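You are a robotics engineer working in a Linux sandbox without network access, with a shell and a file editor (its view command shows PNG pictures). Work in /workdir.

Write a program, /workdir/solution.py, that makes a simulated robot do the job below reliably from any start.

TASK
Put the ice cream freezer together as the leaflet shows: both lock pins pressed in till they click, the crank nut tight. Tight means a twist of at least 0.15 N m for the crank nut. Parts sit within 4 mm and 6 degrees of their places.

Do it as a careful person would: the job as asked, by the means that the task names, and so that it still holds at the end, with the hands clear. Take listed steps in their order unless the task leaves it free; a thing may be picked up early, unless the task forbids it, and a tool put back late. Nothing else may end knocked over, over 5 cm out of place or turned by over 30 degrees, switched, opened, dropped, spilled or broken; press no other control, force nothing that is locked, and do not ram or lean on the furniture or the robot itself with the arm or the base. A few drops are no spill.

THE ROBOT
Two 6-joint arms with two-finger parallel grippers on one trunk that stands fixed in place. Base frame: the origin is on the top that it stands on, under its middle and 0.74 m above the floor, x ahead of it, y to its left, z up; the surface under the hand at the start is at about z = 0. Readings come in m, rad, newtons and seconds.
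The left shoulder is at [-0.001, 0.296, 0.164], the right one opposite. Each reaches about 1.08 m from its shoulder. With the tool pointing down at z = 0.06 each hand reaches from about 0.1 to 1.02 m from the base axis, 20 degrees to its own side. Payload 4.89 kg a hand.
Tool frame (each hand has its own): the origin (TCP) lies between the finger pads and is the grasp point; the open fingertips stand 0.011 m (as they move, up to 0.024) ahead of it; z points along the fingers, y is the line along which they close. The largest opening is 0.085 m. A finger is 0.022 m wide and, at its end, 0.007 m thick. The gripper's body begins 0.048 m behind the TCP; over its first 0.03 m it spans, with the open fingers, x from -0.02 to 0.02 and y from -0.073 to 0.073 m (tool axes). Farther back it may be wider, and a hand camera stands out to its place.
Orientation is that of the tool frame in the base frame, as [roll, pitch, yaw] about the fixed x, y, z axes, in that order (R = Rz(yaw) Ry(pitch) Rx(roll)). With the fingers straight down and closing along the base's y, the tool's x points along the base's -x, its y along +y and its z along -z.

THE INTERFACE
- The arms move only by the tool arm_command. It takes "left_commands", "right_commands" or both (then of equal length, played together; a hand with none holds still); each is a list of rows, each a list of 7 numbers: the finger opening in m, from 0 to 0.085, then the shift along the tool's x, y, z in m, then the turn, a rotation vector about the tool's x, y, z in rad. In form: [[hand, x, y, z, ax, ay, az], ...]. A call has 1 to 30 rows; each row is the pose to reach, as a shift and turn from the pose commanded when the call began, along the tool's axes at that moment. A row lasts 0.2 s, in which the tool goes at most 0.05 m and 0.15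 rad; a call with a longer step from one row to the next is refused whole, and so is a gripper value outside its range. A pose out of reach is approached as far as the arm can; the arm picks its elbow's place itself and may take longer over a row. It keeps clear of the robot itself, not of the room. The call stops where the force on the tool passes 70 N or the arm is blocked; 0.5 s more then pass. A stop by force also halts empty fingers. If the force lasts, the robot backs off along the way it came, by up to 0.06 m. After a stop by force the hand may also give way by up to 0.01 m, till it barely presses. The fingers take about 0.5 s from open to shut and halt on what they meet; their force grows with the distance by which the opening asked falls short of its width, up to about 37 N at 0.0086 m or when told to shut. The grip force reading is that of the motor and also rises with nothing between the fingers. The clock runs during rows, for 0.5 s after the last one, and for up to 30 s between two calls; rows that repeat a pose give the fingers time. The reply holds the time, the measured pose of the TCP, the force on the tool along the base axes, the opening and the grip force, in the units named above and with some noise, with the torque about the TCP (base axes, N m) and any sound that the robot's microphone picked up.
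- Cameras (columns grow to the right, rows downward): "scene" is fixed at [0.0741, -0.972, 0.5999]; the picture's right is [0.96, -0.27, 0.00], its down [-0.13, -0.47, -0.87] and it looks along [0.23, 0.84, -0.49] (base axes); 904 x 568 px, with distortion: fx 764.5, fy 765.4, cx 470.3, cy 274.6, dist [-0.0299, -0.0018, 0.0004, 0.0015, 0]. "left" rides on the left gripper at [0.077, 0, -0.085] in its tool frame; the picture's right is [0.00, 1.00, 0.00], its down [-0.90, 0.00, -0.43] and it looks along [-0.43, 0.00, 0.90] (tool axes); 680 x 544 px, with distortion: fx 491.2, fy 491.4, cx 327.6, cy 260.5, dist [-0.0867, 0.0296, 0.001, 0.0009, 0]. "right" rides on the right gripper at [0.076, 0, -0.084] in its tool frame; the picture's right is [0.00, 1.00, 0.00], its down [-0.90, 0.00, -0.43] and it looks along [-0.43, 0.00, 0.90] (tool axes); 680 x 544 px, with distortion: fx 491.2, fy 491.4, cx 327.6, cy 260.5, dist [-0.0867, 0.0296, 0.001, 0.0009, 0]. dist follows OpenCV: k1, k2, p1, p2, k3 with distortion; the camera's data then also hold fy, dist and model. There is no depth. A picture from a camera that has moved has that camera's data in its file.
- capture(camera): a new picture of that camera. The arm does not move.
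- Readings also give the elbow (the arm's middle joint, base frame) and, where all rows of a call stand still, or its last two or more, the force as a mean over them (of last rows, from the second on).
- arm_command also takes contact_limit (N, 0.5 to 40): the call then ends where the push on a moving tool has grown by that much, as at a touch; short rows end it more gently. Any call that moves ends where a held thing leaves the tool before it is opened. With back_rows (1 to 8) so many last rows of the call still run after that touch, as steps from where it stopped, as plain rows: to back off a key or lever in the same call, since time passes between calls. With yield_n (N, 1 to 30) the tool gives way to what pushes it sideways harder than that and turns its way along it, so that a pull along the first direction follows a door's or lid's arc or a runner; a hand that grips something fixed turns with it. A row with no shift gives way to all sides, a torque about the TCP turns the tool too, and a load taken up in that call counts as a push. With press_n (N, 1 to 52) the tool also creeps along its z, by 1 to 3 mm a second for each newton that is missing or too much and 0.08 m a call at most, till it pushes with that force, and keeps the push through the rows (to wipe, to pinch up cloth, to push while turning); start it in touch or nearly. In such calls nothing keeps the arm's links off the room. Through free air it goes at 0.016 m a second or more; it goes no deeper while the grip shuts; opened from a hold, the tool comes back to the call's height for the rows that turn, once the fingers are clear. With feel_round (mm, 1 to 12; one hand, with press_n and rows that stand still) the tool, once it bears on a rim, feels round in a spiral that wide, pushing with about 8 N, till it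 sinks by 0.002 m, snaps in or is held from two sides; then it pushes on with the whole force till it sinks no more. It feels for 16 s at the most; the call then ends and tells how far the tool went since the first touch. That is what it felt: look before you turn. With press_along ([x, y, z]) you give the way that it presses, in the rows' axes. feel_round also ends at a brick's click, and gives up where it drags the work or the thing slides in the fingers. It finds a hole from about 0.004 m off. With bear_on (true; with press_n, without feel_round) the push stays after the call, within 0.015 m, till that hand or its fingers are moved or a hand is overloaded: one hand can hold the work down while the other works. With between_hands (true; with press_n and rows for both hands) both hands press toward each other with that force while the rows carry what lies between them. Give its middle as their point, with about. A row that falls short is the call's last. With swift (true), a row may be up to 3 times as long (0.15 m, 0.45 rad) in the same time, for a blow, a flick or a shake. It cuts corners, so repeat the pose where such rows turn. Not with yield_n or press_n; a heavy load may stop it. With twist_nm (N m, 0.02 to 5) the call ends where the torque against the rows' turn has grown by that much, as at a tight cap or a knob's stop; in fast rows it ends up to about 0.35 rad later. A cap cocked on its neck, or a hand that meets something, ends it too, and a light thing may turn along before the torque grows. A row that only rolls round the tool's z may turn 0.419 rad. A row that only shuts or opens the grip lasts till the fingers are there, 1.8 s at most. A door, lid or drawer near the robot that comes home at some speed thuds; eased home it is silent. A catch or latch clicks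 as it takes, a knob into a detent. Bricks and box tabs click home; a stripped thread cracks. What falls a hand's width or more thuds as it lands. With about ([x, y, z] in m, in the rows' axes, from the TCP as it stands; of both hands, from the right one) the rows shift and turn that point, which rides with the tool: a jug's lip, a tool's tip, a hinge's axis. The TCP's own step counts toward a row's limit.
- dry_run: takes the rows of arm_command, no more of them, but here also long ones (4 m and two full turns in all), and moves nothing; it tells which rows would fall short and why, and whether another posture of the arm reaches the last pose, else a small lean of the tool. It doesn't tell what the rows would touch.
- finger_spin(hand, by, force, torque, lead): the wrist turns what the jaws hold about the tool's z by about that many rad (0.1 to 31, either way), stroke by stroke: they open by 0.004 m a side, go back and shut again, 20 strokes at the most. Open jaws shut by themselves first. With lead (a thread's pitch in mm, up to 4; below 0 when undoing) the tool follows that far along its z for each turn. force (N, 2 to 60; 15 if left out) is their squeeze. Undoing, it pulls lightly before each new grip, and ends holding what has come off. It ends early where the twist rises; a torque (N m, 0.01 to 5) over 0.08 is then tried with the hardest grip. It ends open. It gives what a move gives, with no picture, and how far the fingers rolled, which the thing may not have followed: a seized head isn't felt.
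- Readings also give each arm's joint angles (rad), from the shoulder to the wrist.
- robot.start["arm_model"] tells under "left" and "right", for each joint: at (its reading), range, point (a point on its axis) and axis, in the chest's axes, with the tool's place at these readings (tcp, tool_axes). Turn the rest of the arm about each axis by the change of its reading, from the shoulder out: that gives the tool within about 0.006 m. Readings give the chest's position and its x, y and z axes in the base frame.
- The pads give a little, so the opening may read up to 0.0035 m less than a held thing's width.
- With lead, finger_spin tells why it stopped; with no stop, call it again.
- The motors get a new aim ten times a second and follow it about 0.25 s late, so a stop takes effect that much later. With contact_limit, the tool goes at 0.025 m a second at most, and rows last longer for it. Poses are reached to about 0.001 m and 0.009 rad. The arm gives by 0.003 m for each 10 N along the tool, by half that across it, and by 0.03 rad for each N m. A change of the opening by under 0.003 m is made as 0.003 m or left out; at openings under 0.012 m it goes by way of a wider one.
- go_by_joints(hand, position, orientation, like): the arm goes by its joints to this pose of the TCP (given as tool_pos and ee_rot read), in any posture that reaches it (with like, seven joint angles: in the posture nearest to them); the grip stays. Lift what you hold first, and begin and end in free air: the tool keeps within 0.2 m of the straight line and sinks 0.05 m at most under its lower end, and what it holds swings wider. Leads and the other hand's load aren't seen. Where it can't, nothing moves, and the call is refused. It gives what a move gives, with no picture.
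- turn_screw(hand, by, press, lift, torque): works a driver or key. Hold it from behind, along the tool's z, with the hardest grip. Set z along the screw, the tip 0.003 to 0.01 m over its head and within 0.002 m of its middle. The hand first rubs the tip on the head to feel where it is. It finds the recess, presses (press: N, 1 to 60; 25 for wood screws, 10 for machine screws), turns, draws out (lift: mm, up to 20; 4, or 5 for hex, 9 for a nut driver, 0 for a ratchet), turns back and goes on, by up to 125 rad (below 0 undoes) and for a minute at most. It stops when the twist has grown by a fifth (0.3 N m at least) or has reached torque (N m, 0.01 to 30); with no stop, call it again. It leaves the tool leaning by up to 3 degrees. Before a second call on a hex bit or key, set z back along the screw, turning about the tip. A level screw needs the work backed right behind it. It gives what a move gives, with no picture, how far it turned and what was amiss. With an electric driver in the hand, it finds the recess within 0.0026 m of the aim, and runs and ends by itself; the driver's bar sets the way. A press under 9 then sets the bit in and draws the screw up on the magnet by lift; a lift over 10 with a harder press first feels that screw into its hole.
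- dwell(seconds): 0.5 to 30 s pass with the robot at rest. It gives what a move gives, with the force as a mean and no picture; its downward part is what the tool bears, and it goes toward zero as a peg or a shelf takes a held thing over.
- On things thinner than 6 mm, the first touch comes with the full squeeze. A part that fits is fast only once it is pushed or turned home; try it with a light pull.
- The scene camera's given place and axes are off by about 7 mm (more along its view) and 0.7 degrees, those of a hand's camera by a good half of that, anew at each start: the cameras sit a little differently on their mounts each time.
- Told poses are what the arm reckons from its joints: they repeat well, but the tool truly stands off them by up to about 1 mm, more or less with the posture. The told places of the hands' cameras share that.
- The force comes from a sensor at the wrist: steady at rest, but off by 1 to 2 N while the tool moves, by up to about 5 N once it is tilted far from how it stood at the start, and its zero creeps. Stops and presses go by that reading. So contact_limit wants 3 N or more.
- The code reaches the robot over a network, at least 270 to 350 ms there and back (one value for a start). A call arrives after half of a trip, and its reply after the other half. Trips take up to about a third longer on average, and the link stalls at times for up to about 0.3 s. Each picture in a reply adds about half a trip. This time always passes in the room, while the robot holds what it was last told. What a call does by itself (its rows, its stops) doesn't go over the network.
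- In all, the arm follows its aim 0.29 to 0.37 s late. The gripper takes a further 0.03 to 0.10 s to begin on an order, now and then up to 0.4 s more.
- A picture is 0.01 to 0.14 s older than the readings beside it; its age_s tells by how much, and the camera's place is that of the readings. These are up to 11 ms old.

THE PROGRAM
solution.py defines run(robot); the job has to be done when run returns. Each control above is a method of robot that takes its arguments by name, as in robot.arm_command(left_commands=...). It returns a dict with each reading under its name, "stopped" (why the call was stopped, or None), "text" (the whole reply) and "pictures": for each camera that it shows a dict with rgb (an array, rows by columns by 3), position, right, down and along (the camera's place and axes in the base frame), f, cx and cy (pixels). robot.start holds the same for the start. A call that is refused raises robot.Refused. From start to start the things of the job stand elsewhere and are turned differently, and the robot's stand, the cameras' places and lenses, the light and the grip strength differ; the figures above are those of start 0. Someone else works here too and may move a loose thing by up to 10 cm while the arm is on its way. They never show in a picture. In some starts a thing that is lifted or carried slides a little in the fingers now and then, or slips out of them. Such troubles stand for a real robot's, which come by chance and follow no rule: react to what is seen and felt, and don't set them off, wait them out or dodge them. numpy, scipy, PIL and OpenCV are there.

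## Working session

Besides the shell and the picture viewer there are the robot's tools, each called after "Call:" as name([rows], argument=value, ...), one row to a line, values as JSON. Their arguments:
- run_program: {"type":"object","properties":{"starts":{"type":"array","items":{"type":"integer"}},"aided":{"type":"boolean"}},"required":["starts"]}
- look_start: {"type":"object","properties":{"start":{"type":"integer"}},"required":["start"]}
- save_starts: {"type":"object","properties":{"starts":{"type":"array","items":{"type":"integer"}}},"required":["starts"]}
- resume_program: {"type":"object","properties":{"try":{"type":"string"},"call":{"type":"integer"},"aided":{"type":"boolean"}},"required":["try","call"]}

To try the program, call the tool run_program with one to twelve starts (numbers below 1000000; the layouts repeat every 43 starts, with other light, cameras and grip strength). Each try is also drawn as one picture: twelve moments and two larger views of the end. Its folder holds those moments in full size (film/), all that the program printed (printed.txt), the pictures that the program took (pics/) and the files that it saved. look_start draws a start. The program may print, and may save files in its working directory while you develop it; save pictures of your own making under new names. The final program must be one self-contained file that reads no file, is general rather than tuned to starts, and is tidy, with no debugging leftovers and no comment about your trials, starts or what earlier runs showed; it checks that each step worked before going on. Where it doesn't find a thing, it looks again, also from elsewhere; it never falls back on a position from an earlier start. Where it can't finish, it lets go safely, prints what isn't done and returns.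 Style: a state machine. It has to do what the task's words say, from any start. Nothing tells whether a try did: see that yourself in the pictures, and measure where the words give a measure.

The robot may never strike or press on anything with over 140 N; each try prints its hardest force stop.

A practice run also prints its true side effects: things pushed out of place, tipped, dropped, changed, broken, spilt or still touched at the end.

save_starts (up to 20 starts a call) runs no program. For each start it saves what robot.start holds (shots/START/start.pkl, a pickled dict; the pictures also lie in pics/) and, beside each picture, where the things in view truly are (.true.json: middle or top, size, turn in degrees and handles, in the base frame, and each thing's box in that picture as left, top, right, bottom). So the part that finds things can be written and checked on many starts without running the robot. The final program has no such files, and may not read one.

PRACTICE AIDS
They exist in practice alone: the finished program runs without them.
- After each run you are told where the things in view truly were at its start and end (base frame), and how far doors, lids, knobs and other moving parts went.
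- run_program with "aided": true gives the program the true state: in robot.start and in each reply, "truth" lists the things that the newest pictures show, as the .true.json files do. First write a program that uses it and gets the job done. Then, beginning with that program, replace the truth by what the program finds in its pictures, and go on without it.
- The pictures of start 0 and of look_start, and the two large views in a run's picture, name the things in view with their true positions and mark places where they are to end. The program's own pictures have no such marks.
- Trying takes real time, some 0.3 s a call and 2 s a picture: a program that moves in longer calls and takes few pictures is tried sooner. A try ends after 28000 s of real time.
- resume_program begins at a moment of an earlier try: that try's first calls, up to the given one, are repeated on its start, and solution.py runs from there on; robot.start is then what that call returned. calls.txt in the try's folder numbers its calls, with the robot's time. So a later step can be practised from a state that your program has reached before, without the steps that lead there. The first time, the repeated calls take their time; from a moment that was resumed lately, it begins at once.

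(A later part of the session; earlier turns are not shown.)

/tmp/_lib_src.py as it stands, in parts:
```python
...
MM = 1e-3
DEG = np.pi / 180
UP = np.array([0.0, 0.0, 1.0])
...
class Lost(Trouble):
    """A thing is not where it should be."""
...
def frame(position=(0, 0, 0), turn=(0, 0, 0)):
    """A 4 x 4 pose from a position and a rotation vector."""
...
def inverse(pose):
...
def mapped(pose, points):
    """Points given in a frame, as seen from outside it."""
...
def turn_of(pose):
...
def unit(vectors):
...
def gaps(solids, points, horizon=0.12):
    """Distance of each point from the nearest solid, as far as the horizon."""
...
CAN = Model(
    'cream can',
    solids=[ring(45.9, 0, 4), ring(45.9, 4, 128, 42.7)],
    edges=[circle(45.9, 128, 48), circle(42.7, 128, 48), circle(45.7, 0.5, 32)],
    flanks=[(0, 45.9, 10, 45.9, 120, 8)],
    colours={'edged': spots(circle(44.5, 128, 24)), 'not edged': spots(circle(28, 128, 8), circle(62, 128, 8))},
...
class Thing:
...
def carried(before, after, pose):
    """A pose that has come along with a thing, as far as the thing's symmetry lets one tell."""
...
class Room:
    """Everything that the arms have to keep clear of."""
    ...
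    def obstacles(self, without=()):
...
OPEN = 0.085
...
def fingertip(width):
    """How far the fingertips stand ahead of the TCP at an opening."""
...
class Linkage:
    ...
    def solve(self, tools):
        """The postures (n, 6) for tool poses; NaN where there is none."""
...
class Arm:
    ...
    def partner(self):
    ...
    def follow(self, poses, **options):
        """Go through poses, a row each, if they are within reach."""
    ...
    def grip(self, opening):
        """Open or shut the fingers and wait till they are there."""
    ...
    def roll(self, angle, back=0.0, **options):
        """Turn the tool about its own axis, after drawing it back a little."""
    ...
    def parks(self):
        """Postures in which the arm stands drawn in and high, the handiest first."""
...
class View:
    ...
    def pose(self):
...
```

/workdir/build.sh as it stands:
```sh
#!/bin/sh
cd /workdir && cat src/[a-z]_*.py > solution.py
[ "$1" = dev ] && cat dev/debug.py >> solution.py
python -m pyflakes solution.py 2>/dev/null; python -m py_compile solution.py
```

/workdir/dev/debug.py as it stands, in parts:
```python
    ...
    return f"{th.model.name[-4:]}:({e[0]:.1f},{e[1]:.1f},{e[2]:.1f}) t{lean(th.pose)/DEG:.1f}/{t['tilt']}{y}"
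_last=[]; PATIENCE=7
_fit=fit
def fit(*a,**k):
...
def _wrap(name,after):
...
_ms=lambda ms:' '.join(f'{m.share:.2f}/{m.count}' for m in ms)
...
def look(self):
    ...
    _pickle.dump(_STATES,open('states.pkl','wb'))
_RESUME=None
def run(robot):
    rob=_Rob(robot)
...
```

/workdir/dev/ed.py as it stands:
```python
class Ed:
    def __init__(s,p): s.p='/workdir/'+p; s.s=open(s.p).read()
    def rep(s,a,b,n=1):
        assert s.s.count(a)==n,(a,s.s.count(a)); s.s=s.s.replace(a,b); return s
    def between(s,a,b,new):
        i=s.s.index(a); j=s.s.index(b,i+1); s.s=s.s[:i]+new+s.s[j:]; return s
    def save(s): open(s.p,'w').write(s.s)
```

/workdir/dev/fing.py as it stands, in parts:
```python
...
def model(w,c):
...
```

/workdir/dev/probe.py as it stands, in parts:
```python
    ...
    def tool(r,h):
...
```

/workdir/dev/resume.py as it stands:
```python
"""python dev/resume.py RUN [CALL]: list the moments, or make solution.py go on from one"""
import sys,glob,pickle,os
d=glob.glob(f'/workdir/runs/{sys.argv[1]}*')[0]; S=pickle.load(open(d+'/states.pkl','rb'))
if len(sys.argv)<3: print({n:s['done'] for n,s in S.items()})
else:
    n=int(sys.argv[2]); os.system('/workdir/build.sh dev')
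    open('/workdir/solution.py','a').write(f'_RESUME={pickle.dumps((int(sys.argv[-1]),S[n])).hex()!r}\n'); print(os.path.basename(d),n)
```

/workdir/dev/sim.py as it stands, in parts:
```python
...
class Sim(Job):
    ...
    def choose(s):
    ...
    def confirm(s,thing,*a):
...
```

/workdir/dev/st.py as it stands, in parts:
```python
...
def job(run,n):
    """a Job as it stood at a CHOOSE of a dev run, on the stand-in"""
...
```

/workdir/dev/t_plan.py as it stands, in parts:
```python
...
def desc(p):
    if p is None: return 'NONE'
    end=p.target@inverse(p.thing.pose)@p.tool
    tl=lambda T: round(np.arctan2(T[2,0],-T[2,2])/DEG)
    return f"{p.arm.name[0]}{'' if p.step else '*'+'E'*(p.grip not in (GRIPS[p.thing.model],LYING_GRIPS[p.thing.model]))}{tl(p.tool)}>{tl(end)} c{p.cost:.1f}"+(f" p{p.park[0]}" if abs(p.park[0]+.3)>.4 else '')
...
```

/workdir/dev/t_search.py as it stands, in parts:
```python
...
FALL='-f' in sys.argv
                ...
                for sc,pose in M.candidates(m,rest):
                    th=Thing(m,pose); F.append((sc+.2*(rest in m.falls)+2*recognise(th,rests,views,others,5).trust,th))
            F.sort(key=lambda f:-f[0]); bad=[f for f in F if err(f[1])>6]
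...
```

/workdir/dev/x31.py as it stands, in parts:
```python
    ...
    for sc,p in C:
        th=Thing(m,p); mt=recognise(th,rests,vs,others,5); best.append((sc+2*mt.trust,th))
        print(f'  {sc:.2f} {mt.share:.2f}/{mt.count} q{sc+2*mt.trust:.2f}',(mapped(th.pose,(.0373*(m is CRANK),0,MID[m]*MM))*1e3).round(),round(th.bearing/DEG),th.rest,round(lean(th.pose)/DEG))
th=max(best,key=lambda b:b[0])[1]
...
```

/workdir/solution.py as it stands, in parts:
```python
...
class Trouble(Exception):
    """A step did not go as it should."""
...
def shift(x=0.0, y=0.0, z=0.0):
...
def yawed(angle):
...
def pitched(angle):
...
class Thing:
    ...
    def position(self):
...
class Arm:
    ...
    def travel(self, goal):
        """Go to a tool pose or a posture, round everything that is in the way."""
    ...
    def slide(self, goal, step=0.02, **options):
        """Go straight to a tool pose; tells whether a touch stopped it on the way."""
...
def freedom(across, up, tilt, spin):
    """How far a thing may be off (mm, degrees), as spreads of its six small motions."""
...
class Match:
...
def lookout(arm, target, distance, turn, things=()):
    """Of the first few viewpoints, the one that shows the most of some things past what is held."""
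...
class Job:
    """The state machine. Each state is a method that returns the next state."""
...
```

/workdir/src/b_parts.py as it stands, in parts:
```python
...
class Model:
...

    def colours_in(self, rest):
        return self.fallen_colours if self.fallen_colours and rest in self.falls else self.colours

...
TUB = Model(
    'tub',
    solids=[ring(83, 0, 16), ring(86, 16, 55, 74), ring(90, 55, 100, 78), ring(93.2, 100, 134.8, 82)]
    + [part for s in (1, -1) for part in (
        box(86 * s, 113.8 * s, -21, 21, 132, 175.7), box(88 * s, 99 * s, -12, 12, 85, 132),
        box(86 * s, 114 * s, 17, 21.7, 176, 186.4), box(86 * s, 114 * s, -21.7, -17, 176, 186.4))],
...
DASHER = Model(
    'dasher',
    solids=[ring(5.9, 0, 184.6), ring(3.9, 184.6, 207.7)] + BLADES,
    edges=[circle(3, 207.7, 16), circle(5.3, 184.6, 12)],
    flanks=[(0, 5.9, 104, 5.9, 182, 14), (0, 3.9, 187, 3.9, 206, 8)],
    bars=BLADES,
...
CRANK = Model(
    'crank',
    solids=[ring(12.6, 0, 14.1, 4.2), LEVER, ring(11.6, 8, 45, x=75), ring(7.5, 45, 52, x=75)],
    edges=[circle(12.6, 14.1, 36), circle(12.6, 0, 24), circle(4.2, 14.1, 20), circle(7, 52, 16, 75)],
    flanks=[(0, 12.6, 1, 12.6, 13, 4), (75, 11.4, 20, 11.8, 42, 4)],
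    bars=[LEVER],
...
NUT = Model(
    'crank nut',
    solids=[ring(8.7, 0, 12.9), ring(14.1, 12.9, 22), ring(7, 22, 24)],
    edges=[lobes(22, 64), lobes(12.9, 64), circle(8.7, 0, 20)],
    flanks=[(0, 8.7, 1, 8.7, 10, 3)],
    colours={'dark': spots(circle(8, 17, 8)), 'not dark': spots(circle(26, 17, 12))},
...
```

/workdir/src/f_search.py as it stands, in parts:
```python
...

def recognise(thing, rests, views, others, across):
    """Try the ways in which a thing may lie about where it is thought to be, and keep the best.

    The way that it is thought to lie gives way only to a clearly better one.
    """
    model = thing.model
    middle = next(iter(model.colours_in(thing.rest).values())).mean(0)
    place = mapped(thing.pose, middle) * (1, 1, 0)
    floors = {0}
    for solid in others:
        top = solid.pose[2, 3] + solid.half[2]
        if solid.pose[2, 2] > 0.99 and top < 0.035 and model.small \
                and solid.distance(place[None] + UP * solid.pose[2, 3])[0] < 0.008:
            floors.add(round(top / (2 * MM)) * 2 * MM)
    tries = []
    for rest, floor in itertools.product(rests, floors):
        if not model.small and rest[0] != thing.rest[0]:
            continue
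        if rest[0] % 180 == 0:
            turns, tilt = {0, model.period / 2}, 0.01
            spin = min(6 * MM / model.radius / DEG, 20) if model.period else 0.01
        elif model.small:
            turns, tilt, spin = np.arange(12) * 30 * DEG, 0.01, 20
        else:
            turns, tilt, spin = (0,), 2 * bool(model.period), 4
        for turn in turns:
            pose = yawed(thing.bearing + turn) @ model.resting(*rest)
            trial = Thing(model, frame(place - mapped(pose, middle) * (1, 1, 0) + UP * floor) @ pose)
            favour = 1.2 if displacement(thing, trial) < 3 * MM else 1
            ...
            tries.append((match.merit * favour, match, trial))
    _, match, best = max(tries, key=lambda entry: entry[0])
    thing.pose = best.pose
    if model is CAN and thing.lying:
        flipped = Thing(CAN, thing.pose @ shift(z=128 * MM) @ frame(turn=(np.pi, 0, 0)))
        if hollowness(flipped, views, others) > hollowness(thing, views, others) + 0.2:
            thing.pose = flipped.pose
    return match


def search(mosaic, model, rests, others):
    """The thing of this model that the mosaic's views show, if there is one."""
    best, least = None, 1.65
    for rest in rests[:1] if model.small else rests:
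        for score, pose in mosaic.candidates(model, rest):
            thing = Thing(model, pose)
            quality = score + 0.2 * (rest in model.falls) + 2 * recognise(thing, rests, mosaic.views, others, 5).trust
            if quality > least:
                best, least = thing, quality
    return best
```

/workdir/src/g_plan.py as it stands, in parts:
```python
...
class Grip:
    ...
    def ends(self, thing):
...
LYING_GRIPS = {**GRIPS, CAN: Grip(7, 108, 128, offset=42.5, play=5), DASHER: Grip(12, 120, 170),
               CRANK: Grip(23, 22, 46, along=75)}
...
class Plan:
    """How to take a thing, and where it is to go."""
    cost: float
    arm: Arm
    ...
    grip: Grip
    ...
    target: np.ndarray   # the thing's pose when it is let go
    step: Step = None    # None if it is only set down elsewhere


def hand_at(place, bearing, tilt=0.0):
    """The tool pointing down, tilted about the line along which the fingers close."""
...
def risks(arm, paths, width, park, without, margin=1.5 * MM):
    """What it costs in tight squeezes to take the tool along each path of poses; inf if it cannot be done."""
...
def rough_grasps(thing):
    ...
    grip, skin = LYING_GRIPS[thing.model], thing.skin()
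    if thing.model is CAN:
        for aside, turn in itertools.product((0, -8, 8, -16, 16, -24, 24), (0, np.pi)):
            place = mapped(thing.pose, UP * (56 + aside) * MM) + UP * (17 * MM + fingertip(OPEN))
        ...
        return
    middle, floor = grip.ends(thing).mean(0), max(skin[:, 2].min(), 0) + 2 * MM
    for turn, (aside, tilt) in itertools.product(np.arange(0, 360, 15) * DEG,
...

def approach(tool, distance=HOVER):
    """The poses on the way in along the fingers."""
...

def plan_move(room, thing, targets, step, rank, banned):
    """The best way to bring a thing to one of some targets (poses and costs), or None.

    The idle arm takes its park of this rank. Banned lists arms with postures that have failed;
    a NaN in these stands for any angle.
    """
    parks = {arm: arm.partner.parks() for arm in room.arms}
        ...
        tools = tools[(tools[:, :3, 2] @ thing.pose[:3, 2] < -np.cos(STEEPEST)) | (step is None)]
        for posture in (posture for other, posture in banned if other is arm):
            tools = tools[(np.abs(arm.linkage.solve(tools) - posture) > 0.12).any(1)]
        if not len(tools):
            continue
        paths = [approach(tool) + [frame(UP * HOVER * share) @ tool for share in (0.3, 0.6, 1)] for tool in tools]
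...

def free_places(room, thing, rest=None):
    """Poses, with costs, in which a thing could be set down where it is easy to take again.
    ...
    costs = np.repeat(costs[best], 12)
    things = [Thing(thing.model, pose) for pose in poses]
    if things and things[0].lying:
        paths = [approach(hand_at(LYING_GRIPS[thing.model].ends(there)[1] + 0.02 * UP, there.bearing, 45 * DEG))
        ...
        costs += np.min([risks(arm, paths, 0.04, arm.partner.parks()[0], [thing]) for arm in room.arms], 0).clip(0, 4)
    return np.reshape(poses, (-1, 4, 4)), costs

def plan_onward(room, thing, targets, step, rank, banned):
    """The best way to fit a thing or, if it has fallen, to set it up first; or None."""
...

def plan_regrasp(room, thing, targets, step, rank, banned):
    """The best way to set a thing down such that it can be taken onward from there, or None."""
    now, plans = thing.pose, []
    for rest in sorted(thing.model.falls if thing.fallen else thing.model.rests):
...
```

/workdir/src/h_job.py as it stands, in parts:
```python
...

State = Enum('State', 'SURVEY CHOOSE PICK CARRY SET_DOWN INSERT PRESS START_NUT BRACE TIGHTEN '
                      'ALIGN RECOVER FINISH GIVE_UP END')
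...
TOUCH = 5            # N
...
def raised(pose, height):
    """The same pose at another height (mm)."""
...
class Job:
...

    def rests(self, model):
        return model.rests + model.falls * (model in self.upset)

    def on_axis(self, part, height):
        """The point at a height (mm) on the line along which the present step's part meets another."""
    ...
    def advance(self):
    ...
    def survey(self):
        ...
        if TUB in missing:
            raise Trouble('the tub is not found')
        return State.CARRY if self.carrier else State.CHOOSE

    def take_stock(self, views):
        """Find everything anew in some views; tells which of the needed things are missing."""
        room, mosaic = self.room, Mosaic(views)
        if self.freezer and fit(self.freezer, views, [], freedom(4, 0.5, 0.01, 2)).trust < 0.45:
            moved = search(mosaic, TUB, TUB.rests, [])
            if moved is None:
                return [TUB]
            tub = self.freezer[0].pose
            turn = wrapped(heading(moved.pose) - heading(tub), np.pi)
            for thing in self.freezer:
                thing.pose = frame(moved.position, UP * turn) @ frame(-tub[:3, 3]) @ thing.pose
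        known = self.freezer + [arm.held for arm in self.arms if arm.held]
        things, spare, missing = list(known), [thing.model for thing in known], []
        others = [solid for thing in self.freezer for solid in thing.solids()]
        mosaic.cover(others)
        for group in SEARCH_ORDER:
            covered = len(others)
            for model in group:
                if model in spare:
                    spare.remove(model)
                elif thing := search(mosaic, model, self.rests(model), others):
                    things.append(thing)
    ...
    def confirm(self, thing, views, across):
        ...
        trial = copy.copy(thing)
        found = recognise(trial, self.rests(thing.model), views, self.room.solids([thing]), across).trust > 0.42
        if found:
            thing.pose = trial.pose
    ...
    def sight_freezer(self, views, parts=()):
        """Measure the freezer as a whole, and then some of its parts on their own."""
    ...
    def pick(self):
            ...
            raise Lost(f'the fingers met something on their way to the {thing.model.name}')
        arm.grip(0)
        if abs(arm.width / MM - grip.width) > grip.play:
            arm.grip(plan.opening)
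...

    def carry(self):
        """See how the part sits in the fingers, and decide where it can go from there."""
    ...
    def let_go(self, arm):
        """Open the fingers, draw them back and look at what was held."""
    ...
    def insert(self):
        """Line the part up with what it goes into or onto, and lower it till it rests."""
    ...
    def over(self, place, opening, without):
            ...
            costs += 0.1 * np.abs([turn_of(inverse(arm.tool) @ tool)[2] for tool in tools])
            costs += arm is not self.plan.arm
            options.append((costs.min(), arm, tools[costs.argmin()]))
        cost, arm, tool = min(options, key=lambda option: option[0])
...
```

```bash
cd /workdir && cat /tmp/a.txt | cut -c1-420; python - <<'E'
import sys; sys.path.insert(0,'dev')
from ed import Ed
e=Ed('src/g_plan.py')
e.between("    if thing.model is CAN:\n        for aside","    middle, floor = grip","")
e.rep('''    step: Step = None    # None if it is only set down elsewhere
''','''    step: Step = None    # None if it is only set down elsewhere
    track: list = None   # if it is rolled there between the open fingers: its motions on the way
''')
e.rep('''def free_places(''','''def awkwardness(room, thing, poses):
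    """What it would cost to come at the top end of a thing that lies in each of some poses."""
    things = [Thing(thing.model, pose) for pose in poses]
    paths = [approach(hand_at(LYING_GRIPS[thing.model].ends(there)[1] + 0.02 * UP, there.bearing, 45 * DEG))[::2]
             for there in things]
    return np.min([risks(arm, paths, 0.04, arm.partner.parks()[0], [thing]) for arm in room.arms], 0).clip(0, 4)


def free_places(''')
e.between("    things = [Thing(thing.model, pose) for pose in poses]\n    if things and","    return np.reshape(poses",'''    if poses and Thing(thing.model, resting).lying:
        costs += awkwardness(room, thing, poses)
''')
e.rep('''def plan_regrasp(room, thing, targets, step, rank, banned):
    """The best way to set a thing down such that it can be taken onward from there, or None."""
''','''def rolling_tracks(room, can):
    """The clear ways to roll a lying can and then turn it on the spot, each a list of motions."""
    middle, sideways = mapped(can.pose, 64 * MM * UP), unit(np.cross(UP, can.pose[:3, 2]))
    solids, skin = room.obstacles([can]) + Room.POLE, mapped(can.pose, CAN.solids[1].skin(0.012))
    least = min(gaps(solids, skin).min() - 2 * MM, 6 * MM)

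    def clear(motion):
        x, y, _ = mapped(motion, middle)
        return gaps(solids, mapped(motion, skin), 0.02).min() > least and x > min(middle[0], 0.2) - 0.01 \\
            and abs(y) < max(abs(middle[1]), 0.45) + 0.01
    for way, spin in itertools.product((1, -1), repeat=2):
        rolled = list(itertools.takewhile(clear, (frame(sideways * way * far) for far in np.arange(0, 0.3, 0.015))))
        for count in range(1, len(rolled) + 1, 2):
            turns = (rolled[count - 1] @ frame(middle, UP * spin * angle * DEG) @ frame(-middle)
                     for angle in range(6, 181, 6))
            turned = list(itertools.takewhile(clear, turns))
            for more in range(0, len(turned) + 1, 3):
                yield rolled[:count] + turned[:more]


def plan_roll(room, can, rank, banned):
    """The best way to roll a lying can, which is too thick to grip, till its mouth can be got at; or None."""
    now, tracks = can.pose, [track for track in rolling_tracks(room, can) if len(track) > 1]
    if not tracks:
        return None
    poses = np.array([track[-1] @ now for track in tracks])
    spare = gaps(room.obstacles([can]), poses[:, :3, 3] + 64 * MM * poses[:, :3, 2], 0.2)
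    costs = awkwardness(room, can, poses) + 0.02 * np.array([len(track) for track in tracks]) - 5 * spare
    places = mapped(now, np.outer((64, 44, 84, 24, 104), UP) * MM) + UP * (18 * MM + fingertip(OPEN))
    cages = [hand_at(place, can.bearing + turn) for place in places for turn in (0, np.pi)]
    plans = []
    for index in np.argsort(costs)[:40]:
        track, options = tracks[index], []
        paths = [approach(cage) + [motion @ cage for motion in track] + approach(track[-1] @ cage)[::-1]
                 for cage in cages]
        for arm in (arm for arm in room.arms if len(arm.partner.parks()) > rank):
            park = arm.partner.parks()[rank]
            totals = risks(arm, paths, OPEN, park, [can]) + 0.1 * np.arange(len(cages))
            options += [Plan(total + costs[index] + 4, arm, park, can, LYING_GRIPS[CAN], cage, OPEN, None, None, track)
                        for total, cage in zip(totals, cages) if np.isfinite(total) and allowed(arm, cage, banned)]
        if options:
            plans.append(min(options, key=lambda plan: plan.cost))
            can.pose = poses[index]
            sequel = plan_onward(room, can, None, None, rank, [])
            can.pose = now
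            plans[-1].cost += sequel.cost if sequel else 10
            if len(plans) == 8 or sequel and sequel.cost < 3:
                break
    return min(plans, key=lambda plan: plan.cost, default=None)


def plan_regrasp(room, thing, targets, step, rank, banned):
    """The best way to set a thing down such that it can be taken onward from there, or None."""
    if thing.model is CAN and thing.lying:
        return plan_roll(room, thing, rank, banned)
''')
e.rep('''        for posture in (posture for other, posture in banned if other is arm):
            tools = tools[(np.abs(arm.linkage.solve(tools) - posture) > 0.12).any(1)]
''','''        tools = [tool for tool in tools if allowed(arm, tool, banned)]
''')
e.rep("        if not len(tools):\n","        if not tools:\n")
e.rep('''def plan_move(''','''def allowed(arm, tool, banned):
    """Whether a tool pose is unlike the banned ones: arms with postures, in which a NaN stands for any angle."""
    return all((np.abs(arm.linkage.solve(tool) - posture) > 0.12).any() for other, posture in banned if other is arm)


def plan_move(''')
e.rep('''    The idle arm takes its park of this rank. Banned lists arms with postures that have failed;
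    a NaN in these stands for any angle.
''','''    The idle arm takes its park of this rank; banned lists the grasps that have failed.
''')
e.save()
e=Ed('src/h_job.py')
e.rep("'SURVEY CHOOSE PICK CARRY SET_DOWN INSERT PRESS START_NUT BRACE TIGHTEN '","'SURVEY CHOOSE PICK ROLL CARRY SET_DOWN INSERT PRESS START_NUT BRACE TIGHTEN '")
e.rep('''        arm.grip(0)
        if abs(arm.width / MM - grip.width) > grip.play:''','''        if plan.track:
            plan.track = [carried(planned, thing, motion @ plan.tool) for motion in plan.track]
            return State.ROLL
        arm.grip(0)
        if abs(arm.width / MM - grip.width) > grip.play:''')
e.rep('''    def carry(self):''','''    def roll(self):
        """Roll the lying can along between the open fingers."""
        arm, can, poses = self.plan.arm, self.plan.thing, np.array(self.plan.track)
        hold = inverse(arm.tool) @ can.pose
        for some in np.array_split(poses, len(poses) // 30 + 1):
            if arm.follow(some, contact_limit=2 * TOUCH)['stopped']:
                raise Lost('the cream can has rolled against something')
        can.pose = arm.tool @ hold
        if not self.confirm(can, [self.let_go(arm)], 6):
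            raise Lost('the cream can has rolled away')
        return State.CHOOSE

    def carry(self):''')
e.save()
e=Ed('dev/debug.py')
e.rep("end=p.target@inverse(p.thing.pose)@","end=(p.thing.pose if p.target is None else p.target)@inverse(p.thing.pose)@").rep("PATIENCE=7","PATIENCE=12").save()
e=Ed('dev/t_plan.py'); e.rep("    if p is None: return 'NONE'\n","    if p is None: return 'NONE'\n    if p.track: return f'{p.arm.name[0]}*ROLL{(p.track[-1]@p.tool-p.tool)[:2,3].round(2)}{turn_of(p.track[-1])[2]/DEG:.0f} c{p.cost:.1f}'\n").save()
E
./build.sh dev; pkill -f dev/sim.py; export OMP_NUM_THREADS=1 OPENBLAS_NUM_THREADS=1; cat > dev/x33.py <<'E'
import sys; sys.path.insert(0,'/workdir/dev')
from st import *
j=job(sys.argv[1],int(sys.argv[2])); j.upset=set()
for k in range(4):
    t0=time.time(); j.choose(); p=j.plan; print(desc(p),p.thing.position,f'{time.time()-t0:.0f}s')
    if p.step: break
    p.thing.pose=p.track[-1]@p.thing.pose if p.track else p.target
E
python dev/x33.py 037 72;  python dev/x33.py 037 221
```

```text
23 FAIL@8 293s F90 | can l*E0>0 5.0 | can l*45>-45 1.1 | F100 | her l*-15>-15 6.3 | her l*45>-55 1.7 | F132 | pin r*15>-26 3.3 | F90 | ank r*45>-45 1.4 | F90 | <choose: no way is found to take the crank nut> | <choose: no way is found to take the crank nut> | <choose: no way is found to take the crank nut> | <choose: no way is found to take the crank nut> | <choose: no way is found to take the crank nut>
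1 ok 88s F90 | can l*45>-45 1.2 | F100 | her l*-15>-15 3.2 | her l*45>-55 1.7 | F132 | pin r*15>-27 1.8 | pin r*-15>-15 3.6 | F90 | ank r*45>45 3.2 | ank r*60>-30 1.5 | F180 | nut r*60>-30 4.2 | nut r*60>-30 1.4 | 3
2 ok 68s F90 | can l*E0>0 13.3 | can r*-45>45 1.4 | F100 | her r*-15>-15 5.9 | her r*45>-55 1.8 | F132 | pin r*-15>27 1.7 | F90 | ank r*0>0 2.2 | ank r*45>-45 1.4 | F90 | nut r*15>-7 1.9 | nut r*45>-23 0.8 | 3
25 ok 46s F90 | can l*E0>0 6.5 | can l*45>-45 1.5 | F100 | her l*0>0 2.4 | her l*45>-55 1.7 | F132 | pin r*45>3 1.2 | F90 | ank r*45>-45 1.6 | F90 | nut r*15>-7 1.8 | nut r*45>-23 1.0 | 3
8 ok 74s F90 | can l*E0>0 5.4 | can l*60>-30 1.2 | F100 | her r*0>0 3.2 | her l*45>-55 1.7 | ush r*0>0 1.0 | F180 | pin r*60>12 5.5 | pin r*45>3 0.9 | - | F90 | ank l*45>-45 3.5 | <pick: the left arm finds no clear way> | ank l*60>-30 3.9 | <pick: the left arm finds no clear way> | ank r*0>0 2.6 | ank l*45>-45 1.3 | F90 | nut r*-15>-37 2.8 | nut r*45>-23 0.9 | 3
l*ROLL[-0.15  0.03]-18 c4.8 [0.46 0.24 0.05] 3s
l*60>-30 c0.8 [0.34 0.27 0.05] 1s
l0>0 c0.5 [0.4  0.29 0.  ] 0s
l*ROLL[-0.15  0.03]-18 c4.8 [0.45 0.25 0.05] 3s
l*60>-30 c0.8 [0.32 0.27 0.05] 1s
l0>0 c0.5 [0.4  0.29 0.  ] 0s
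```

```bash
cd /workdir && python - <<'E'
import sys; sys.path.insert(0,'dev')
from ed import Ed
e=Ed('dev/debug.py')
e.rep("_RESUME=None\n","""_DROPS={}   # model -> (rise, turn vector in the thing's frame): test drops
_carry=Job.carry
def _drop(self):
    arm=self.carrier; th=arm.held
    if th.model in _DROPS and self.plan.step:
        rise,turn=_DROPS.pop(th.model); arm.slide(shift(z=rise)@arm.tool)
        goal=frame(arm.tool[:3,3],th.pose[:3,:3]@np.array(turn)*DEG)@frame(-arm.tool[:3,3])@arm.tool
        try: arm.travel(goal)
        except Trouble: print('   no tilt')
        arm.held=None; arm.grip(min(arm.width+.03,OPEN)); raise Lost('TEST DROP')
    return _carry(self)
Job.carry=_drop
_RESUME=None
""").save()
E
python dev/resume.py 036_start23 26 42 && echo "_DROPS={DASHER:(0,(0,20,0)),CRANK:(0,(55,0,0)),NUT:(0,(0,55,0))}" >> solution.py
```

```text
036_start23 26
```

Call:
resume_program(try="036_start23", call=42, aided=true)

```text
start 23: the program ran to its end; ended at 1732 s after 993 calls; force stops 0; side effects: none; picture: runs/038_start23/film.png
truly, at the start (base frame, m): freezer tub middle [0.396, 0.015, 0.094], turned -80.0 degrees; cream can middle [0.431, 0.267, 0.064], turned 40.0 degrees; dasher middle [0.585, 0.361, 0.104], turned -58.0 degrees; freezer bridge middle [0.482, -0.323, 0.009], turned -89.0 degrees; bearing bush middle [0.301, -0.194, 0.012], turned -93.0 degrees; freezer crank middle [0.372, -0.432, 0.026], turned 149.0 degrees; lock pin middle [0.418, -0.3, 0.011], turned 75.0 degrees; lock pin middle [0.607, -0.282, 0.011], turned 1.0 degrees; crank nut middle [0.251, -0.438, 0.012], turned 98.0 degrees; leaflet middle [0.668, 0.019, 0.133], turned -87.0 degrees; pin holder middle [0.375, -0.23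, 0.015], turned -90.0 degrees
truly, at the end (base frame, m): freezer tub middle [0.396, 0.015, 0.094], turned -80.0 degrees; cream can middle [0.396, 0.015, 0.08], turned 131.0 degrees; can lid middle [0.397, 0.015, 0.15], turned 119.0 degrees; freezer bridge middle [0.397, 0.015, 0.185], turned -80.0 degrees; bearing bush middle [0.397, 0.015, 0.192], turned -72.0 degrees; freezer crank middle [0.372, -0.012, 0.231], turned -133.0 degrees; lock pin middle [0.414, -0.083, 0.186], turned 169.0 degrees; lock pin middle [0.378, 0.113, 0.186], turned 120.0 degrees; crank nut middle [0.397, 0.015, 0.231], turned 161.0 degrees
.2/0 y-0.5 0.58/990 0.76/56
   #915 l {'contact_limit': 6} z252.9 F[0.2, -0.4, 0.8] Tz0.04 w0.0297  row 6 (left hand): touch; the comman
[insert #897-915 t1492 cpu2] 
   #916 l {'press_n': 11, 'twist_nm': 0.16} z251.5 F[0.1, 1.6, 11.7] Tz0.02 w0.0297  
[start_nut #915-921 t1502 cpu0] 
   #924 sight_crank rank:(-0.7,1.2,1.4) t1.4/4 y0.9  nut:(0.3,1.1,0.8) t0.3/0 z226.8 0.68/101
[brace #921-938 t1533 cpu1] 
   #948 l {'press_n': 11, 'twist_nm': 0.16} z247.9 F[2.4, 0.6, 12.1] Tz0.01 w0.0292  
   #952 l {'press_n': 11, 'twist_nm': 0.16} z248.1 F[0.4, 1.5, 11.7] Tz0.04 w0.0292  
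   #956 l {'press_n': 11, 'twist_nm': 0.16} z247.5 F[1.1, 1.5, 12.1] Tz0.06 w0.0292  
   #960 l {'press_n': 11, 'twist_nm': 0.16} z247.0 F[1.8, 1.0, 11.1] Tz0.04 w0.0292  
   #965 l {'press_n': 11, 'twist_nm': 0.16} z247.7 F[1.9, 1.0, 9.6] Tz0.03 w0.0292  
   #969 l {'press_n': 11, 'twist_nm': 0.16} z247.4 F[1.8, 1.5, 12.2] Tz0.04 w0.0292  
   #973 l {'press_n': 11, 'twist_nm': 0.16} z247.2 F[1.7, 0.5, 8.5] Tz0.03 w0.0292  
   #978 l {'press_n': 11, 'twist_nm': 0.16} z247.5 F[1.8, 2.0, 9.2] Tz0.01 w0.0292  
   #983 l {'press_n': 11, 'twist_nm': 0.16} z247.6 F[0.7, 0.7, 10.9] Tz0.04 w0.0292  
   #988 l {'press_n': 11, 'twist_nm': 0.16} z247.7 F[-1.4, 2.6, 12.2] Tz0.03 w0.0292  
   #992 l {'press_n': 11, 'twist_nm': 0.16} z247.8 F[-1.0, 2.1, 10.1] Tz0.06 w0.0292  
   #997 l {'press_n': 11, 'twist_nm': 0.16} z248.2 F[1.4, 0.6, 11.1] Tz0.03 w0.0292  
   #1001 l {'press_n': 11, 'twist_nm': 0.16} z247.6 F[1.6, 0.6, 11.2] Tz0.05 w0.0292  
   #1005 l {'press_n': 11, 'twist_nm': 0.16} z247.1 F[1.8, 0.3, 11.2] Tz0.03 w0.0292  
   #1011 l {'press_n': 11, 'twist_nm': 0.16} z247.5 F[-1.5, 1.6, 0.6] Tz-0.16 w0.0292  row 9 (left hand): the torque grew by the amount asked; the commanded pose is now th
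   #1016 l {'press_n': 11} z248.5 F[-1.5, 1.2, 8.7] Tz0.18 w0.0297  
   #1017 l {'press_n': 11} z248.5 F[1.7, 0.7, 10.8] Tz0.22 w0.0297  
   #1018 l {'press_n': 11} z248.5 F[1.6, 1.1, 10.3] Tz0.24 w0.0297  
   #1019 l {'press_n': 11} z248.4 F[1.4, 1.2, 11.3] Tz0.26 w0.0297  
   #1020 l {'press_n': 11} z248.4 F[1.9, 1.0, 11.1] Tz0.3 w0.0297  
   #1021 l {'press_n': 11} z248.4 F[2.5, 0.5, 10.9] Tz0.35 w0.0297  
crank nut: tightened with 0.33 N m
[tighten #938-1023 t1713 cpu1] 
   #1033 sight_crank rank:(-0.8,0.7,-1.9) t0.5/0 y1.5  nut:(-0.2,1.1,0.8) t0.3/0 z219.8 0.68/96
crank nut: in place
[align #1023-1033 t1726 cpu1]  nut:(-0.2,1.1,0.8) t0.3/0
The freezer is put together.
[finish #1033-1035 t1732 cpu0]
```

```bash
cd /workdir; ls runs | tail -3; grep -v "press_n': 11" runs/038_start23/printed.txt | cut -c1-170 | grep -v "sight_freezer\|check_seat\|^\[recover\|^\[insert\|^\[pick\|^\[press" | head -150
```

```text
036_start23
037_start23
038_start23
[choose #45-45 t0 cpu0] cream can l 0>0 c0.5 at [0.43  0.269 0.   ]
   #48 confirm  can:(-22.0,87.5,18.3) t0.0/90 0.04/96
PICK: the cream can is not where it was
[survey #48-72 t128 cpu15] 
[choose #72-72 t128 cpu3] cream can l* 0>0 c4.8 at [0.465 0.245 0.045]
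   #75 confirm  can:(0.2,1.0,-1.5) t90.0/90 0.59/128
   #81 confirm  can:(-0.1,0.6,-0.3) t90.0/90 0.64/52
   #95 confirm  can:(-0.4,1.4,-0.3) t90.0/90 0.66/51
[roll #89-95 t180 cpu0] 
[choose #95-95 t180 cpu1] cream can l* 60>-30 c0.8 at [0.329 0.277 0.046]
   #100 confirm  can:(0.2,1.8,-1.7) t90.0/90 0.64/128
   #104 confirm  can:(0.5,1.2,0.2) t90.0/90 0.78/107
   #115 sight_held  can:(-0.3,0.3,0.4) t89.8/90 0.82/70 0.83/70 0.83/70 d[-1.   3.6 -1. ] r[-1.6  0.2  0.6]
[carry #114-115 t207 cpu0] cream can l* 60>-30 c0.8 at [0.333 0.273 0.12 ]
   #120 sight_held  can:(0.2,0.3,-0.9) t0.4/1 0.81/70 0.81/70 0.81/70 d[-0.3 -0.3  0.3] r[ 0.2 -0.2 -0. ]
   #124 l {'contact_limit': 5} z128.8 F[0.5, 0.7, -1.3] Tz-0.03 w0.0053  row 10 (left hand): touch; the comma
   #128 confirm  can:(-0.3,0.6,-0.9) t0.0/0 0.78/100
[set_down #115-128 t227 cpu0] 
[choose #128-128 t227 cpu0] cream can l 0>0 c0.5 at [ 0.4    0.29  -0.001]
   #131 confirm  can:(-1.6,0.9,-0.5) t0.0/0 0.89/95
   #135 confirm  can:(-1.0,0.8,-0.5) t0.0/0 0.64/106
   #147 sight_held  can:(-0.7,0.4,-0.2) t0.3/0 0.68/78 0.68/78 0.68/79 d[ 0.6 -0.7  0.2] r[-0.   0.1 -0.1]
[carry #146-147 t252 cpu0] cream can l 0>0 c0.5 at [0.398 0.289 0.074]
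   #155 sight_held  can:(-0.4,0.1,-0.4) t0.5/0 0.74/79 0.74/79 0.74/79 d[ 0.3 -0.2 -0.1] r[ 0.1  0.1 -0. ]
   #163 l {'contact_limit': 6} z139.9 F[-0.5, 0.7, -1.7] Tz0.02 w0.0037  row 7 (left hand): touch; the comman
cream can: in place
[choose #167-167 t282 cpu0] dasher l 0>0 c0.3 at [0.584 0.363 0.001]
   #170 confirm sher:(-1.4,1.3,-0.1) t0.0/0 y0.1 0.60/149
   #174 confirm sher:(-0.5,0.1,-0.0) t0.0/0 y-0.2 0.61/186
CARRY: TEST DROP
[survey #192-217 t360 cpu19] 
[choose #217-217 t360 cpu0] dasher l 0>0 c0.3 at [0.613 0.317 0.001]
   #220 confirm sher:(-1.8,-0.1,-0.1) t0.0/0 y0.6 0.61/152
   #224 confirm sher:(-1.4,-0.3,-0.2) t0.0/0 y0.4 0.63/182
   #236 sight_held sher:(-1.3,0.0,0.3) t0.3/0 y0.5 0.69/152 0.69/152 0.69/152 d[-0.1  0.1 -0.1] r[-0.   0.3 -0.1]
[carry #235-236 t405 cpu0] dasher l 0>-1 c0.3 at [0.613 0.315 0.075]
   #244 sight_held sher:(-0.6,0.6,0.0) t0.3/1 y0.6 0.74/152 0.74/152 0.74/152 d[0.2 0.  0.3] r[-0.   0.1 -0.1]
   #254 l {'contact_limit': 6} z184.6 F[-0.4, 0.8, 0.1] Tz0.03 w0.012  row 7 (left hand): touch; the comman
dasher: in place
[choose #258-258 t438 cpu1] lid l 30>30 c1.5 at [0.147 0.231 0.   ]
   #261 confirm lid:(-0.7,1.1,-0.2) t0.0/0 0.81/99
   #265 confirm lid:(-0.4,0.7,-0.1) t0.0/0 0.81/107
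   #277 sight_held lid:(-0.2,0.7,-0.5) t0.4/0 0.67/79 0.67/79 0.67/79 d[-0.   0.   0.4] r[-0.1  0.4 -0. ]
[carry #276-277 t464 cpu0] lid l 30>30 c1.5 at [0.147 0.23  0.074]
   #279 l {} z173.8 F[0.4, 1.2, -0.6] Tz0.08 w0.0  row 4 (left hand): the held thing left the tool; the commanded pose is now the measu
INSERT: the lid slipped out of the fingers
[survey #281-306 t513 cpu10] 
[choose #306-306 t513 cpu1] lid l 30>30 c1.5 at [ 0.165  0.222 -0.   ]
   #309 confirm lid:(-1.2,0.9,-0.3) t0.0/0 0.82/104
   #313 confirm lid:(-0.7,0.5,-0.0) t0.0/0 0.81/109
PICK: the fingers do not hold the lid
[survey #325-350 t593 cpu9] 
[choose #350-350 t593 cpu1] lid l 30>30 c1.6 at [ 0.223  0.18  -0.002]
   #353 confirm lid:(-1.4,0.9,-0.4) t0.0/0 0.82/104
   #357 confirm lid:(-1.5,0.8,-0.1) t0.0/0 0.81/109
   #369 sight_held lid:(-0.3,0.8,-0.9) t0.5/0 0.73/79 0.73/79 0.73/79 d[-0.4 -0.  -0.1] r[-0.1  0.5 -0. ]
[carry #368-369 t628 cpu0] lid l 30>30 c1.6 at [0.223 0.178 0.074]
   #377 sight_held lid:(-0.1,0.9,-0.5) t0.3/1 0.72/79 0.72/79 0.72/79 d[ 0.  -0.  -0.1] r[-0.  -0.2 -0. ]
   #387 l {'contact_limit': 6} z175.0 F[0.3, 1.2, 0.3] Tz0.1 w0.032  row 8 (left hand): touch; the comman
lid: in place
[choose #391-391 t659 cpu0] bridge r 0>0 c0.9 at [ 0.482 -0.323 -0.001]
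   #398 confirm idge:(0.3,0.2,-0.5) t0.0/0 y-0.4 0.90/144
   #402 confirm idge:(0.2,-0.0,-0.2) t0.0/0 y-0.4 0.82/118
   #412 sight_held idge:(-0.2,0.1,0.0) t0.3/0 y-0.4 0.81/81 0.81/81 0.81/81 d[ 0.2 -0.   0.1] r[ 0.  -0.3  0. ]
[carry #411-412 t691 cpu0] bridge r 0>0 c0.9 at [ 0.482 -0.323  0.075]
   #418 sight_held idge:(0.4,0.3,-0.2) t0.2/0 y-0.3 0.79/81 0.79/81 0.79/81 d[-0. -0.  0.] r[-0.  -0.1 -0. ]
   #428 r {'contact_limit': 6} z199.4 F[0.3, -0.9, -2.1] Tz0.02 w0.0499  row 7 (right hand): touch; the comma
bridge: in place
[choose #432-432 t719 cpu1] lock pin r -30>60 c2.7 at [ 0.605 -0.281  0.011]
   #435 confirm  pin:(-0.2,0.1,0.3) t90.0/90 0.66/120
   #439 confirm  pin:(0.4,0.1,-0.3) t90.0/90 0.66/94
   #451 sight_held  pin:(0.5,-0.1,-0.3) t88.9/90 0.60/74 0.60/74 0.60/74 d[-0.2  0.  -0. ] r[-0.   1.1 -0. ]
[carry #450-451 t748 cpu0] lock pin r -30>59 c2.7 at [ 0.605 -0.282  0.086]
   #459 sight_held  pin:(0.5,0.2,-0.5) t1.2/1 0.55/74 0.54/80 0.56/74 d[ 0.2 -0.1 -0. ] r[-0.1  0.8 -0.1]
   #482 r {'contact_limit': 5} z242.9 F[0.2, -0.8, 1.0] Tz-0.02 w0.0  row 9 (right hand): touch; the comma
   #483 r {'press_n': 28} z232.1 F[-3.4, -5.5, 28.7] Tz-0.03 w0.0 snap 
lock pin: in place
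[choose #486-486 t801 cpu3] lock pin r* 0>0 c6.2 at [ 0.418 -0.304  0.01 ]
   #489 confirm  pin:(4.0,-2.0,0.7) t90.0/90 0.53/120
   #493 confirm  pin:(-0.0,-0.7,-0.1) t90.0/90 0.64/99
   #503 sight_held  pin:(-0.0,-0.8,-0.6) t89.8/90 0.72/106 0.72/106 0.72/106 d[-0.3 -0.  -0.1] r[ 0.2 -0.   0. ]
[carry #502-503 t830 cpu0] lock pin r* 0>0 c6.2 at [ 0.417 -0.303  0.085]
   #506 sight_held  pin:(-0.1,-0.7,-0.1) t89.9/90 0.68/108 0.68/108 0.68/108 d[-0.1 -0.   0. ] r[ 0.2 -0.  -0. ]
   #510 r {'contact_limit': 5} z28.9 F[0.7, 0.3, 1.6] Tz-0.01 w0.0449  row 9 (right hand): touch; the comma
   #514 confirm  pin:(-0.5,-0.4,0.2) t90.0/90 0.60/110
[set_down #503-514 t844 cpu0] 
[choose #514-514 t844 cpu0] lock pin r 60>-30 c1.6 at [ 0.495 -0.373  0.011]
   #517 confirm  pin:(-0.1,-0.6,0.5) t90.0/90 0.66/120
   #521 confirm  pin:(-0.5,-0.1,0.1) t90.0/90 0.65/104
   #531 sight_held  pin:(0.4,-0.1,-0.2) t89.9/90 0.59/110 0.60/108 0.60/108 d[-0.2  0.  -0.2] r[-0.3 -0.1  0.1]
[carry #530-531 t870 cpu0] lock pin r 60>-29 c1.6 at [ 0.495 -0.373  0.086]
   #537 sight_held  pin:(-0.5,-0.5,0.6) t0.2/0 0.59/108 0.59/108 0.60/108 d[ 0.2 -0.1 -0.1] r[-0.  -0.4  0. ]
   #558 r {'contact_limit': 5} z241.7 F[0.1, -0.3, 0.8] Tz-0.02 w0.0  row 10 (right hand): touch; the comm
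   #559 r {'press_n': 28} z231.9 F[-4.2, -3.9, 29.3] Tz0.0 w0.0 snap 
lock pin: in place
[choose #562-562 t915 cpu0] bush r 0>0 c0.8 at [ 0.301 -0.194 -0.002]
   #565 confirm bush:(0.0,-0.1,-0.4) t0.0/0 0.91/84
   #569 confirm bush:(0.0,-0.1,-0.2) t0.0/0 0.77/94
   #581 sight_held bush:(0.2,0.1,-0.4) t0.1/0 0.74/97 0.74/97 0.74/97 d[-0.3 -0.2  0.4] r[ 0.1  0.1 -0. ]
[carry #580-581 t940 cpu0] bush r 0>0 c0.8 at [ 0.301 -0.195  0.075]
   #589 sight_held bush:(0.3,0.2,0.4) t0.5/0 0.84/97 0.84/97 0.84/97 d[0.2 0.  0. ] r[-0.1  0.4 -0. ]
   #612 r {'contact_limit': 5} z236.9 F[0.2, -0.7, 0.9] Tz-0.01 w0.0161  row 8 (right hand): touch; the comma
   #613 r {'press_n': 28} z227.2 F[-2.3, -4.5, 25.4] Tz-0.02 w0.0168  
bush: in place
[choose #617-617 t989 cpu2] crank r 0>0 c1.4 at [ 0.404 -0.452 -0.001]
   #620 confirm rank:(-0.5,-0.2,0.3) t0.0/0 y-0.6 0.81/94
   #624 confirm rank:(-0.6,-0.3,-0.2) t0.0/0 y-0.4 0.84/96
CARRY: TEST DROP
[survey #638-666 t1070 cpu7] 
[choose #666-666 t1070 cpu3] crank r* 60>-30 c1.6 at [ 0.413 -0.512  0.011]
   #669 confirm rank:(-0.2,-0.1,0.5) t90.8/89 y153.0 0.78/110
   #673 confirm rank:(-0.3,0.0,0.3) t88.2/89 y-38.1 0.79/112
   #685 sight_held rank:(0.4,0.2,-0.2) t89.1/89 y-64.2 0.83/111 0.83/111 0.83/111 d[0.5 0.  0.5] r[0.1 1.1 0.4]
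[carry #684-685 t1104 cpu0] crank r* 60>-30 c1.6 at [ 0.413 -0.512  0.088]
   #690 sight_held rank:(0.4,-0.3,-0.3) t0.3/0 y-0.9 0.87/112 0.88/112 0.88/112 d[-0.1  0.   0.3] r[ 0.   0.3 -0.1]
   #694 r {'contact_limit': 5} z45.6 F[0.1, -1.3, 1.2] Tz0.06 w0.0232  row 11 (right hand): touch; the comm
   #698 confirm rank:(0.5,0.3,-0.3) t0.0/0 y-0.4 0.83/112
[set_down #685-698 t1124 cpu0] 
[choose #698-698 t1124 cpu2] crank r 0>0 c1.6 at [ 0.398 -0.479 -0.   ]
   #703 confirm rank:(0.6,0.3,0.5) t0.0/0 y0.1 0.83/94
   #707 confirm rank:(0.3,0.5,-0.2) t0.0/0 y0.1 0.84/109
   #719 sight_held rank:(-0.1,0.4,-0.2) t0.2/0 y0.0 0.76/107 0.77/107 0.77/107 d[-0.5 -0.   0.1] r[-0.1 -0.2  0.1]
[carry #718-719 t1154 cpu1] crank r 0>0 c1.6 at [ 0.398 -0.479  0.075]
   #721 r {} z177.4 F[0.5, -0.6, 0.3] Tz-0.01 w0.0 thud row 13 (right hand): the held thing left the tool; the commanded pose is now the mea
INSERT: the crank slipped out of the fingers
[survey #723-748 t1206 cpu6] 
[choose #748-748 t1206 cpu2] crank r* 45>-44 c1.4 at [ 0.461 -0.428  0.011]
   #751 confirm rank:(-0.6,0.5,0.2) t90.1/89 y-100.9 0.78/114
   #755 confirm rank:(-0.4,0.4,0.2) t87.7/89 y-32.0 0.75/112
   #767 sight_held rank:(-0.3,0.0,-0.6) t89.1/89 y-66.3 0.87/112 0.88/112 0.88/112 d[ 0.4  0.1 -0.2] r[0.4 1.4 0.5]
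[carry #766-767 t1238 cpu0] crank r* 45>-45 c1.4 at [ 0.46  -0.428  0.087]
   #772 sight_held rank:(0.6,-0.0,0.6) t0.1/0 y-0.6 0.85/112 0.85/112 0.85/112 d[-0.   0.2  0.3] r[-0.3 -0.2 -0.1]
   #776 r {'contact_limit': 5} z44.0 F[0.9, -1.9, 1.2] Tz0.27 w0.0237  row 10 (right hand): touch; the comm
   #780 confirm rank:(1.1,-0.2,-0.3) t0.0/0 y-1.0 0.80/112
[set_down #767-780 t1257 cpu0] 
[choose #780-780 t1257 cpu2] crank r 0>0 c1.6 at [ 0.531 -0.492 -0.   ]
   #785 confirm rank:(0.4,0.0,0.3) t0.0/0 y-0.2 0.76/94
   #789 confirm rank:(0.3,0.2,-0.1) t0.0/0 y-0.3 0.78/109
   #800 sight_held rank:(-0.1,0.1,-0.7) t0.2/0 y0.0 0.72/107 0.72/107 0.72/107 d[-0.2  0.   0.1] r[-0.2 -0.  -0.3]
[carry #799-800 t1287 cpu2] crank r 0>0 c1.6 at [ 0.531 -0.493  0.074]
   #808 sight_held rank:(-0.4,-0.0,-0.7) t3.7/4 y-0.2 0.65/106 0.74/108 0.73/108 d[-0.6  0.  -0.2] r[-0.  -4.  -1.9]
   #818 r {'contact_limit': 6} z231.0 F[0.6, -1.3, 0.8] Tz0.0 w0.026  row 7 (right hand): touch; the comma
crank: in place
[choose #822-822 t1319 cpu0] crank nut l 0>0 c1.1 at [ 0.252 -0.439 -0.001]
   #829 confirm  nut:(0.5,0.9,-1.0) t0.0/0 0.82/100
   #833 confirm  nut:(-0.0,-0.0,-1.4) t0.0/0 0.88/98
   no tilt
CARRY: TEST DROP
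[survey #847-877 t1420 cpu13] 
[choose #877-877 t1420 cpu0] crank nut l 0>0 c1.3 at [ 0.251 -0.439 -0.001]
```

```bash
cd /workdir && python - <<'E'
import sys; sys.path.insert(0,'dev')
from ed import Ed
e=Ed('src/b_parts.py')
e.rep('''    def colours_in(self, rest):''','''    def ways_to_lie(self, upset):
        return self.rests + self.falls * upset

    def colours_in(self, rest):''').save()
e=Ed('src/f_search.py')
e.rep("def recognise(thing, rests, views, others, across):","def recognise(thing, views, others, across, upset):")
e.rep('''    The way that it is thought to lie gives way only to a clearly better one.
''','''    The way that it is thought to lie gives way only to a clearly better one. If it may have been
    upset, it may also lie in its fallen ways, or aslant on something.
''')
e.rep("itertools.product(rests, floors):","itertools.product(model.ways_to_lie(upset), floors):")
e.rep('''    _, match, best = max(tries, key=lambda entry: entry[0])
    thing.pose = best.pose
''','''    _, match, best = max(tries, key=lambda entry: entry[0])
    thing.pose = best.pose
    if upset and not model.small and match.trust < 0.6:
        spread = freedom(across, 8, 5, 3 if model.period else 0.01)
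        aslant = fit([best], views, others, spread, 1.2, mapped(best.pose, middle))
        if aslant.trust > match.trust + 0.1:
            thing.pose, match = best.pose, aslant
''')
e.rep("def search(mosaic, model, rests, others):","def search(mosaic, model, others, upset=False):")
e.rep("    for rest in rests[:1] if model.small else rests:","    for rest in model.rests[:1] if model.small else model.ways_to_lie(upset):")
e.rep('''            quality = score + 0.2 * (rest in model.falls) + 2 * recognise(thing, rests, mosaic.views, others, 5).trust
''','''            match = recognise(thing, mosaic.views, others, 5, upset)
            quality = score + 0.2 * (rest in model.falls) + 2 * match.trust
''')
e.save()
e=Ed('src/h_job.py')
e.between("    def rests(self, model):","    def on_axis","")
e.rep("search(mosaic, TUB, TUB.rests, [])","search(mosaic, TUB, [])")
e.rep("search(mosaic, model, self.rests(model), others)","search(mosaic, model, others, model in self.upset)")
e.rep('''        found = recognise(trial, self.rests(thing.model), views, self.room.solids([thing]), across).trust > 0.42
''','''        found = recognise(trial, views, self.room.solids([thing]), across, thing.model in self.upset).trust > 0.42
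''')
e.rep('''            raise Trouble('the tub is not found')
        return State.CARRY if self.carrier else State.CHOOSE
''','''            raise Trouble('the tub is not found')
        if self.carrier:
            return State.CARRY
        return State.INSPECT if self.step.model in missing else State.CHOOSE

    def inspect(self):
        """Look whether the part that is not on the table has fallen into its place."""
        step, tub, arm = self.step, self.freezer[0], self.arms[self.effort % 2]
        seat = tub.pose @ shift(step.along * MM, 0, step.seat * MM)
        arm.travel(lookout(arm, raised(seat, 190)[:3, 3], 0.28, 0, [Thing(step.model, seat)]))
        views = [arm.look()]
        self.sight_freezer(views)
        turns = range(0, 180, 12) if step.model is DASHER else [0]
        trials = [Thing(step.model, tub.pose @ shift(step.along * MM, 0, height * MM) @ yawed(turn * DEG))
                  for height in (step.seat, step.highest - 4) for turn in turns]
        matches = [fit([trial], views, self.room.solids(), freedom(1, 2, 1, 4 * (step.model is DASHER) + 0.01))
                   for trial in trials]
        match, thing = max(zip(matches, trials), key=lambda entry: entry[0].merit)
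        if match.trust < 0.5 or thing.position[2] > step.highest * MM or step.model in (CRANK, NUT):
            return State.CHOOSE
        self.room.things.append(thing)
        self.freezer.append(thing)
        return State.PRESS if step.press else self.advance()
''')
e.rep("'SURVEY CHOOSE PICK ROLL CARRY SET_DOWN INSERT PRESS START_NUT BRACE TIGHTEN '\n                      'ALIGN","'SURVEY INSPECT CHOOSE PICK ROLL CARRY SET_DOWN INSERT PRESS START_NUT BRACE '\n                      'TIGHTEN ALIGN")
e.rep("            costs += arm is not self.plan.arm\n","            costs += np.linalg.norm(arm.tool[:3, 3] - place) > 0.2\n")
e.save()
for f in ('dev/t_search.py',):
    e=Ed(f); e.rep("recognise(th,rests,views,others,5)","recognise(th,views,others,5,FALL)").save()
e=Ed('dev/x31.py'); e.rep("recognise(th,rests,vs,others,5)","recognise(th,vs,others,5,True)").save()
e=Ed('dev/debug.py')
e.between("        rise,turn=_DROPS.pop","        arm.held=None; arm.grip","""        rise,turn=_DROPS.pop(th.model); arm.slide(shift(z=rise)@arm.tool)
        for sign in (1,-1):
            try: arm.travel(arm.tool@pitched(sign*turn*DEG)); break
            except Trouble: print('   no tilt')
""")
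e.rep("_RESUME=None\n","""_LATE=set()   # models let fall just above their place
_lower=Job.lower
def _late(self,arm,tool,highest):
    if arm.held.model in _LATE:
        _LATE.discard(arm.held.model); arm.held=None; arm.grip(self.plan.opening); raise Lost('TEST DROP LATE')
    return _lower(self,arm,tool,highest)
Job.lower=_late
_wrap('inspect',lambda j,pre:_ms([max(_last[1:]or[Match()],key=lambda m:m.merit)]))
_RESUME=None
""").save()
E
./build.sh dev; echo "_DROPS={DASHER:(0,42),NUT:(0,58),BUSH:(.05,0),BRIDGE:(.08,15)}; _LATE={CAN,LID}" >> solution.py; python -m pyflakes solution.py
```

```text
python3.13: No module named pyflakes
```

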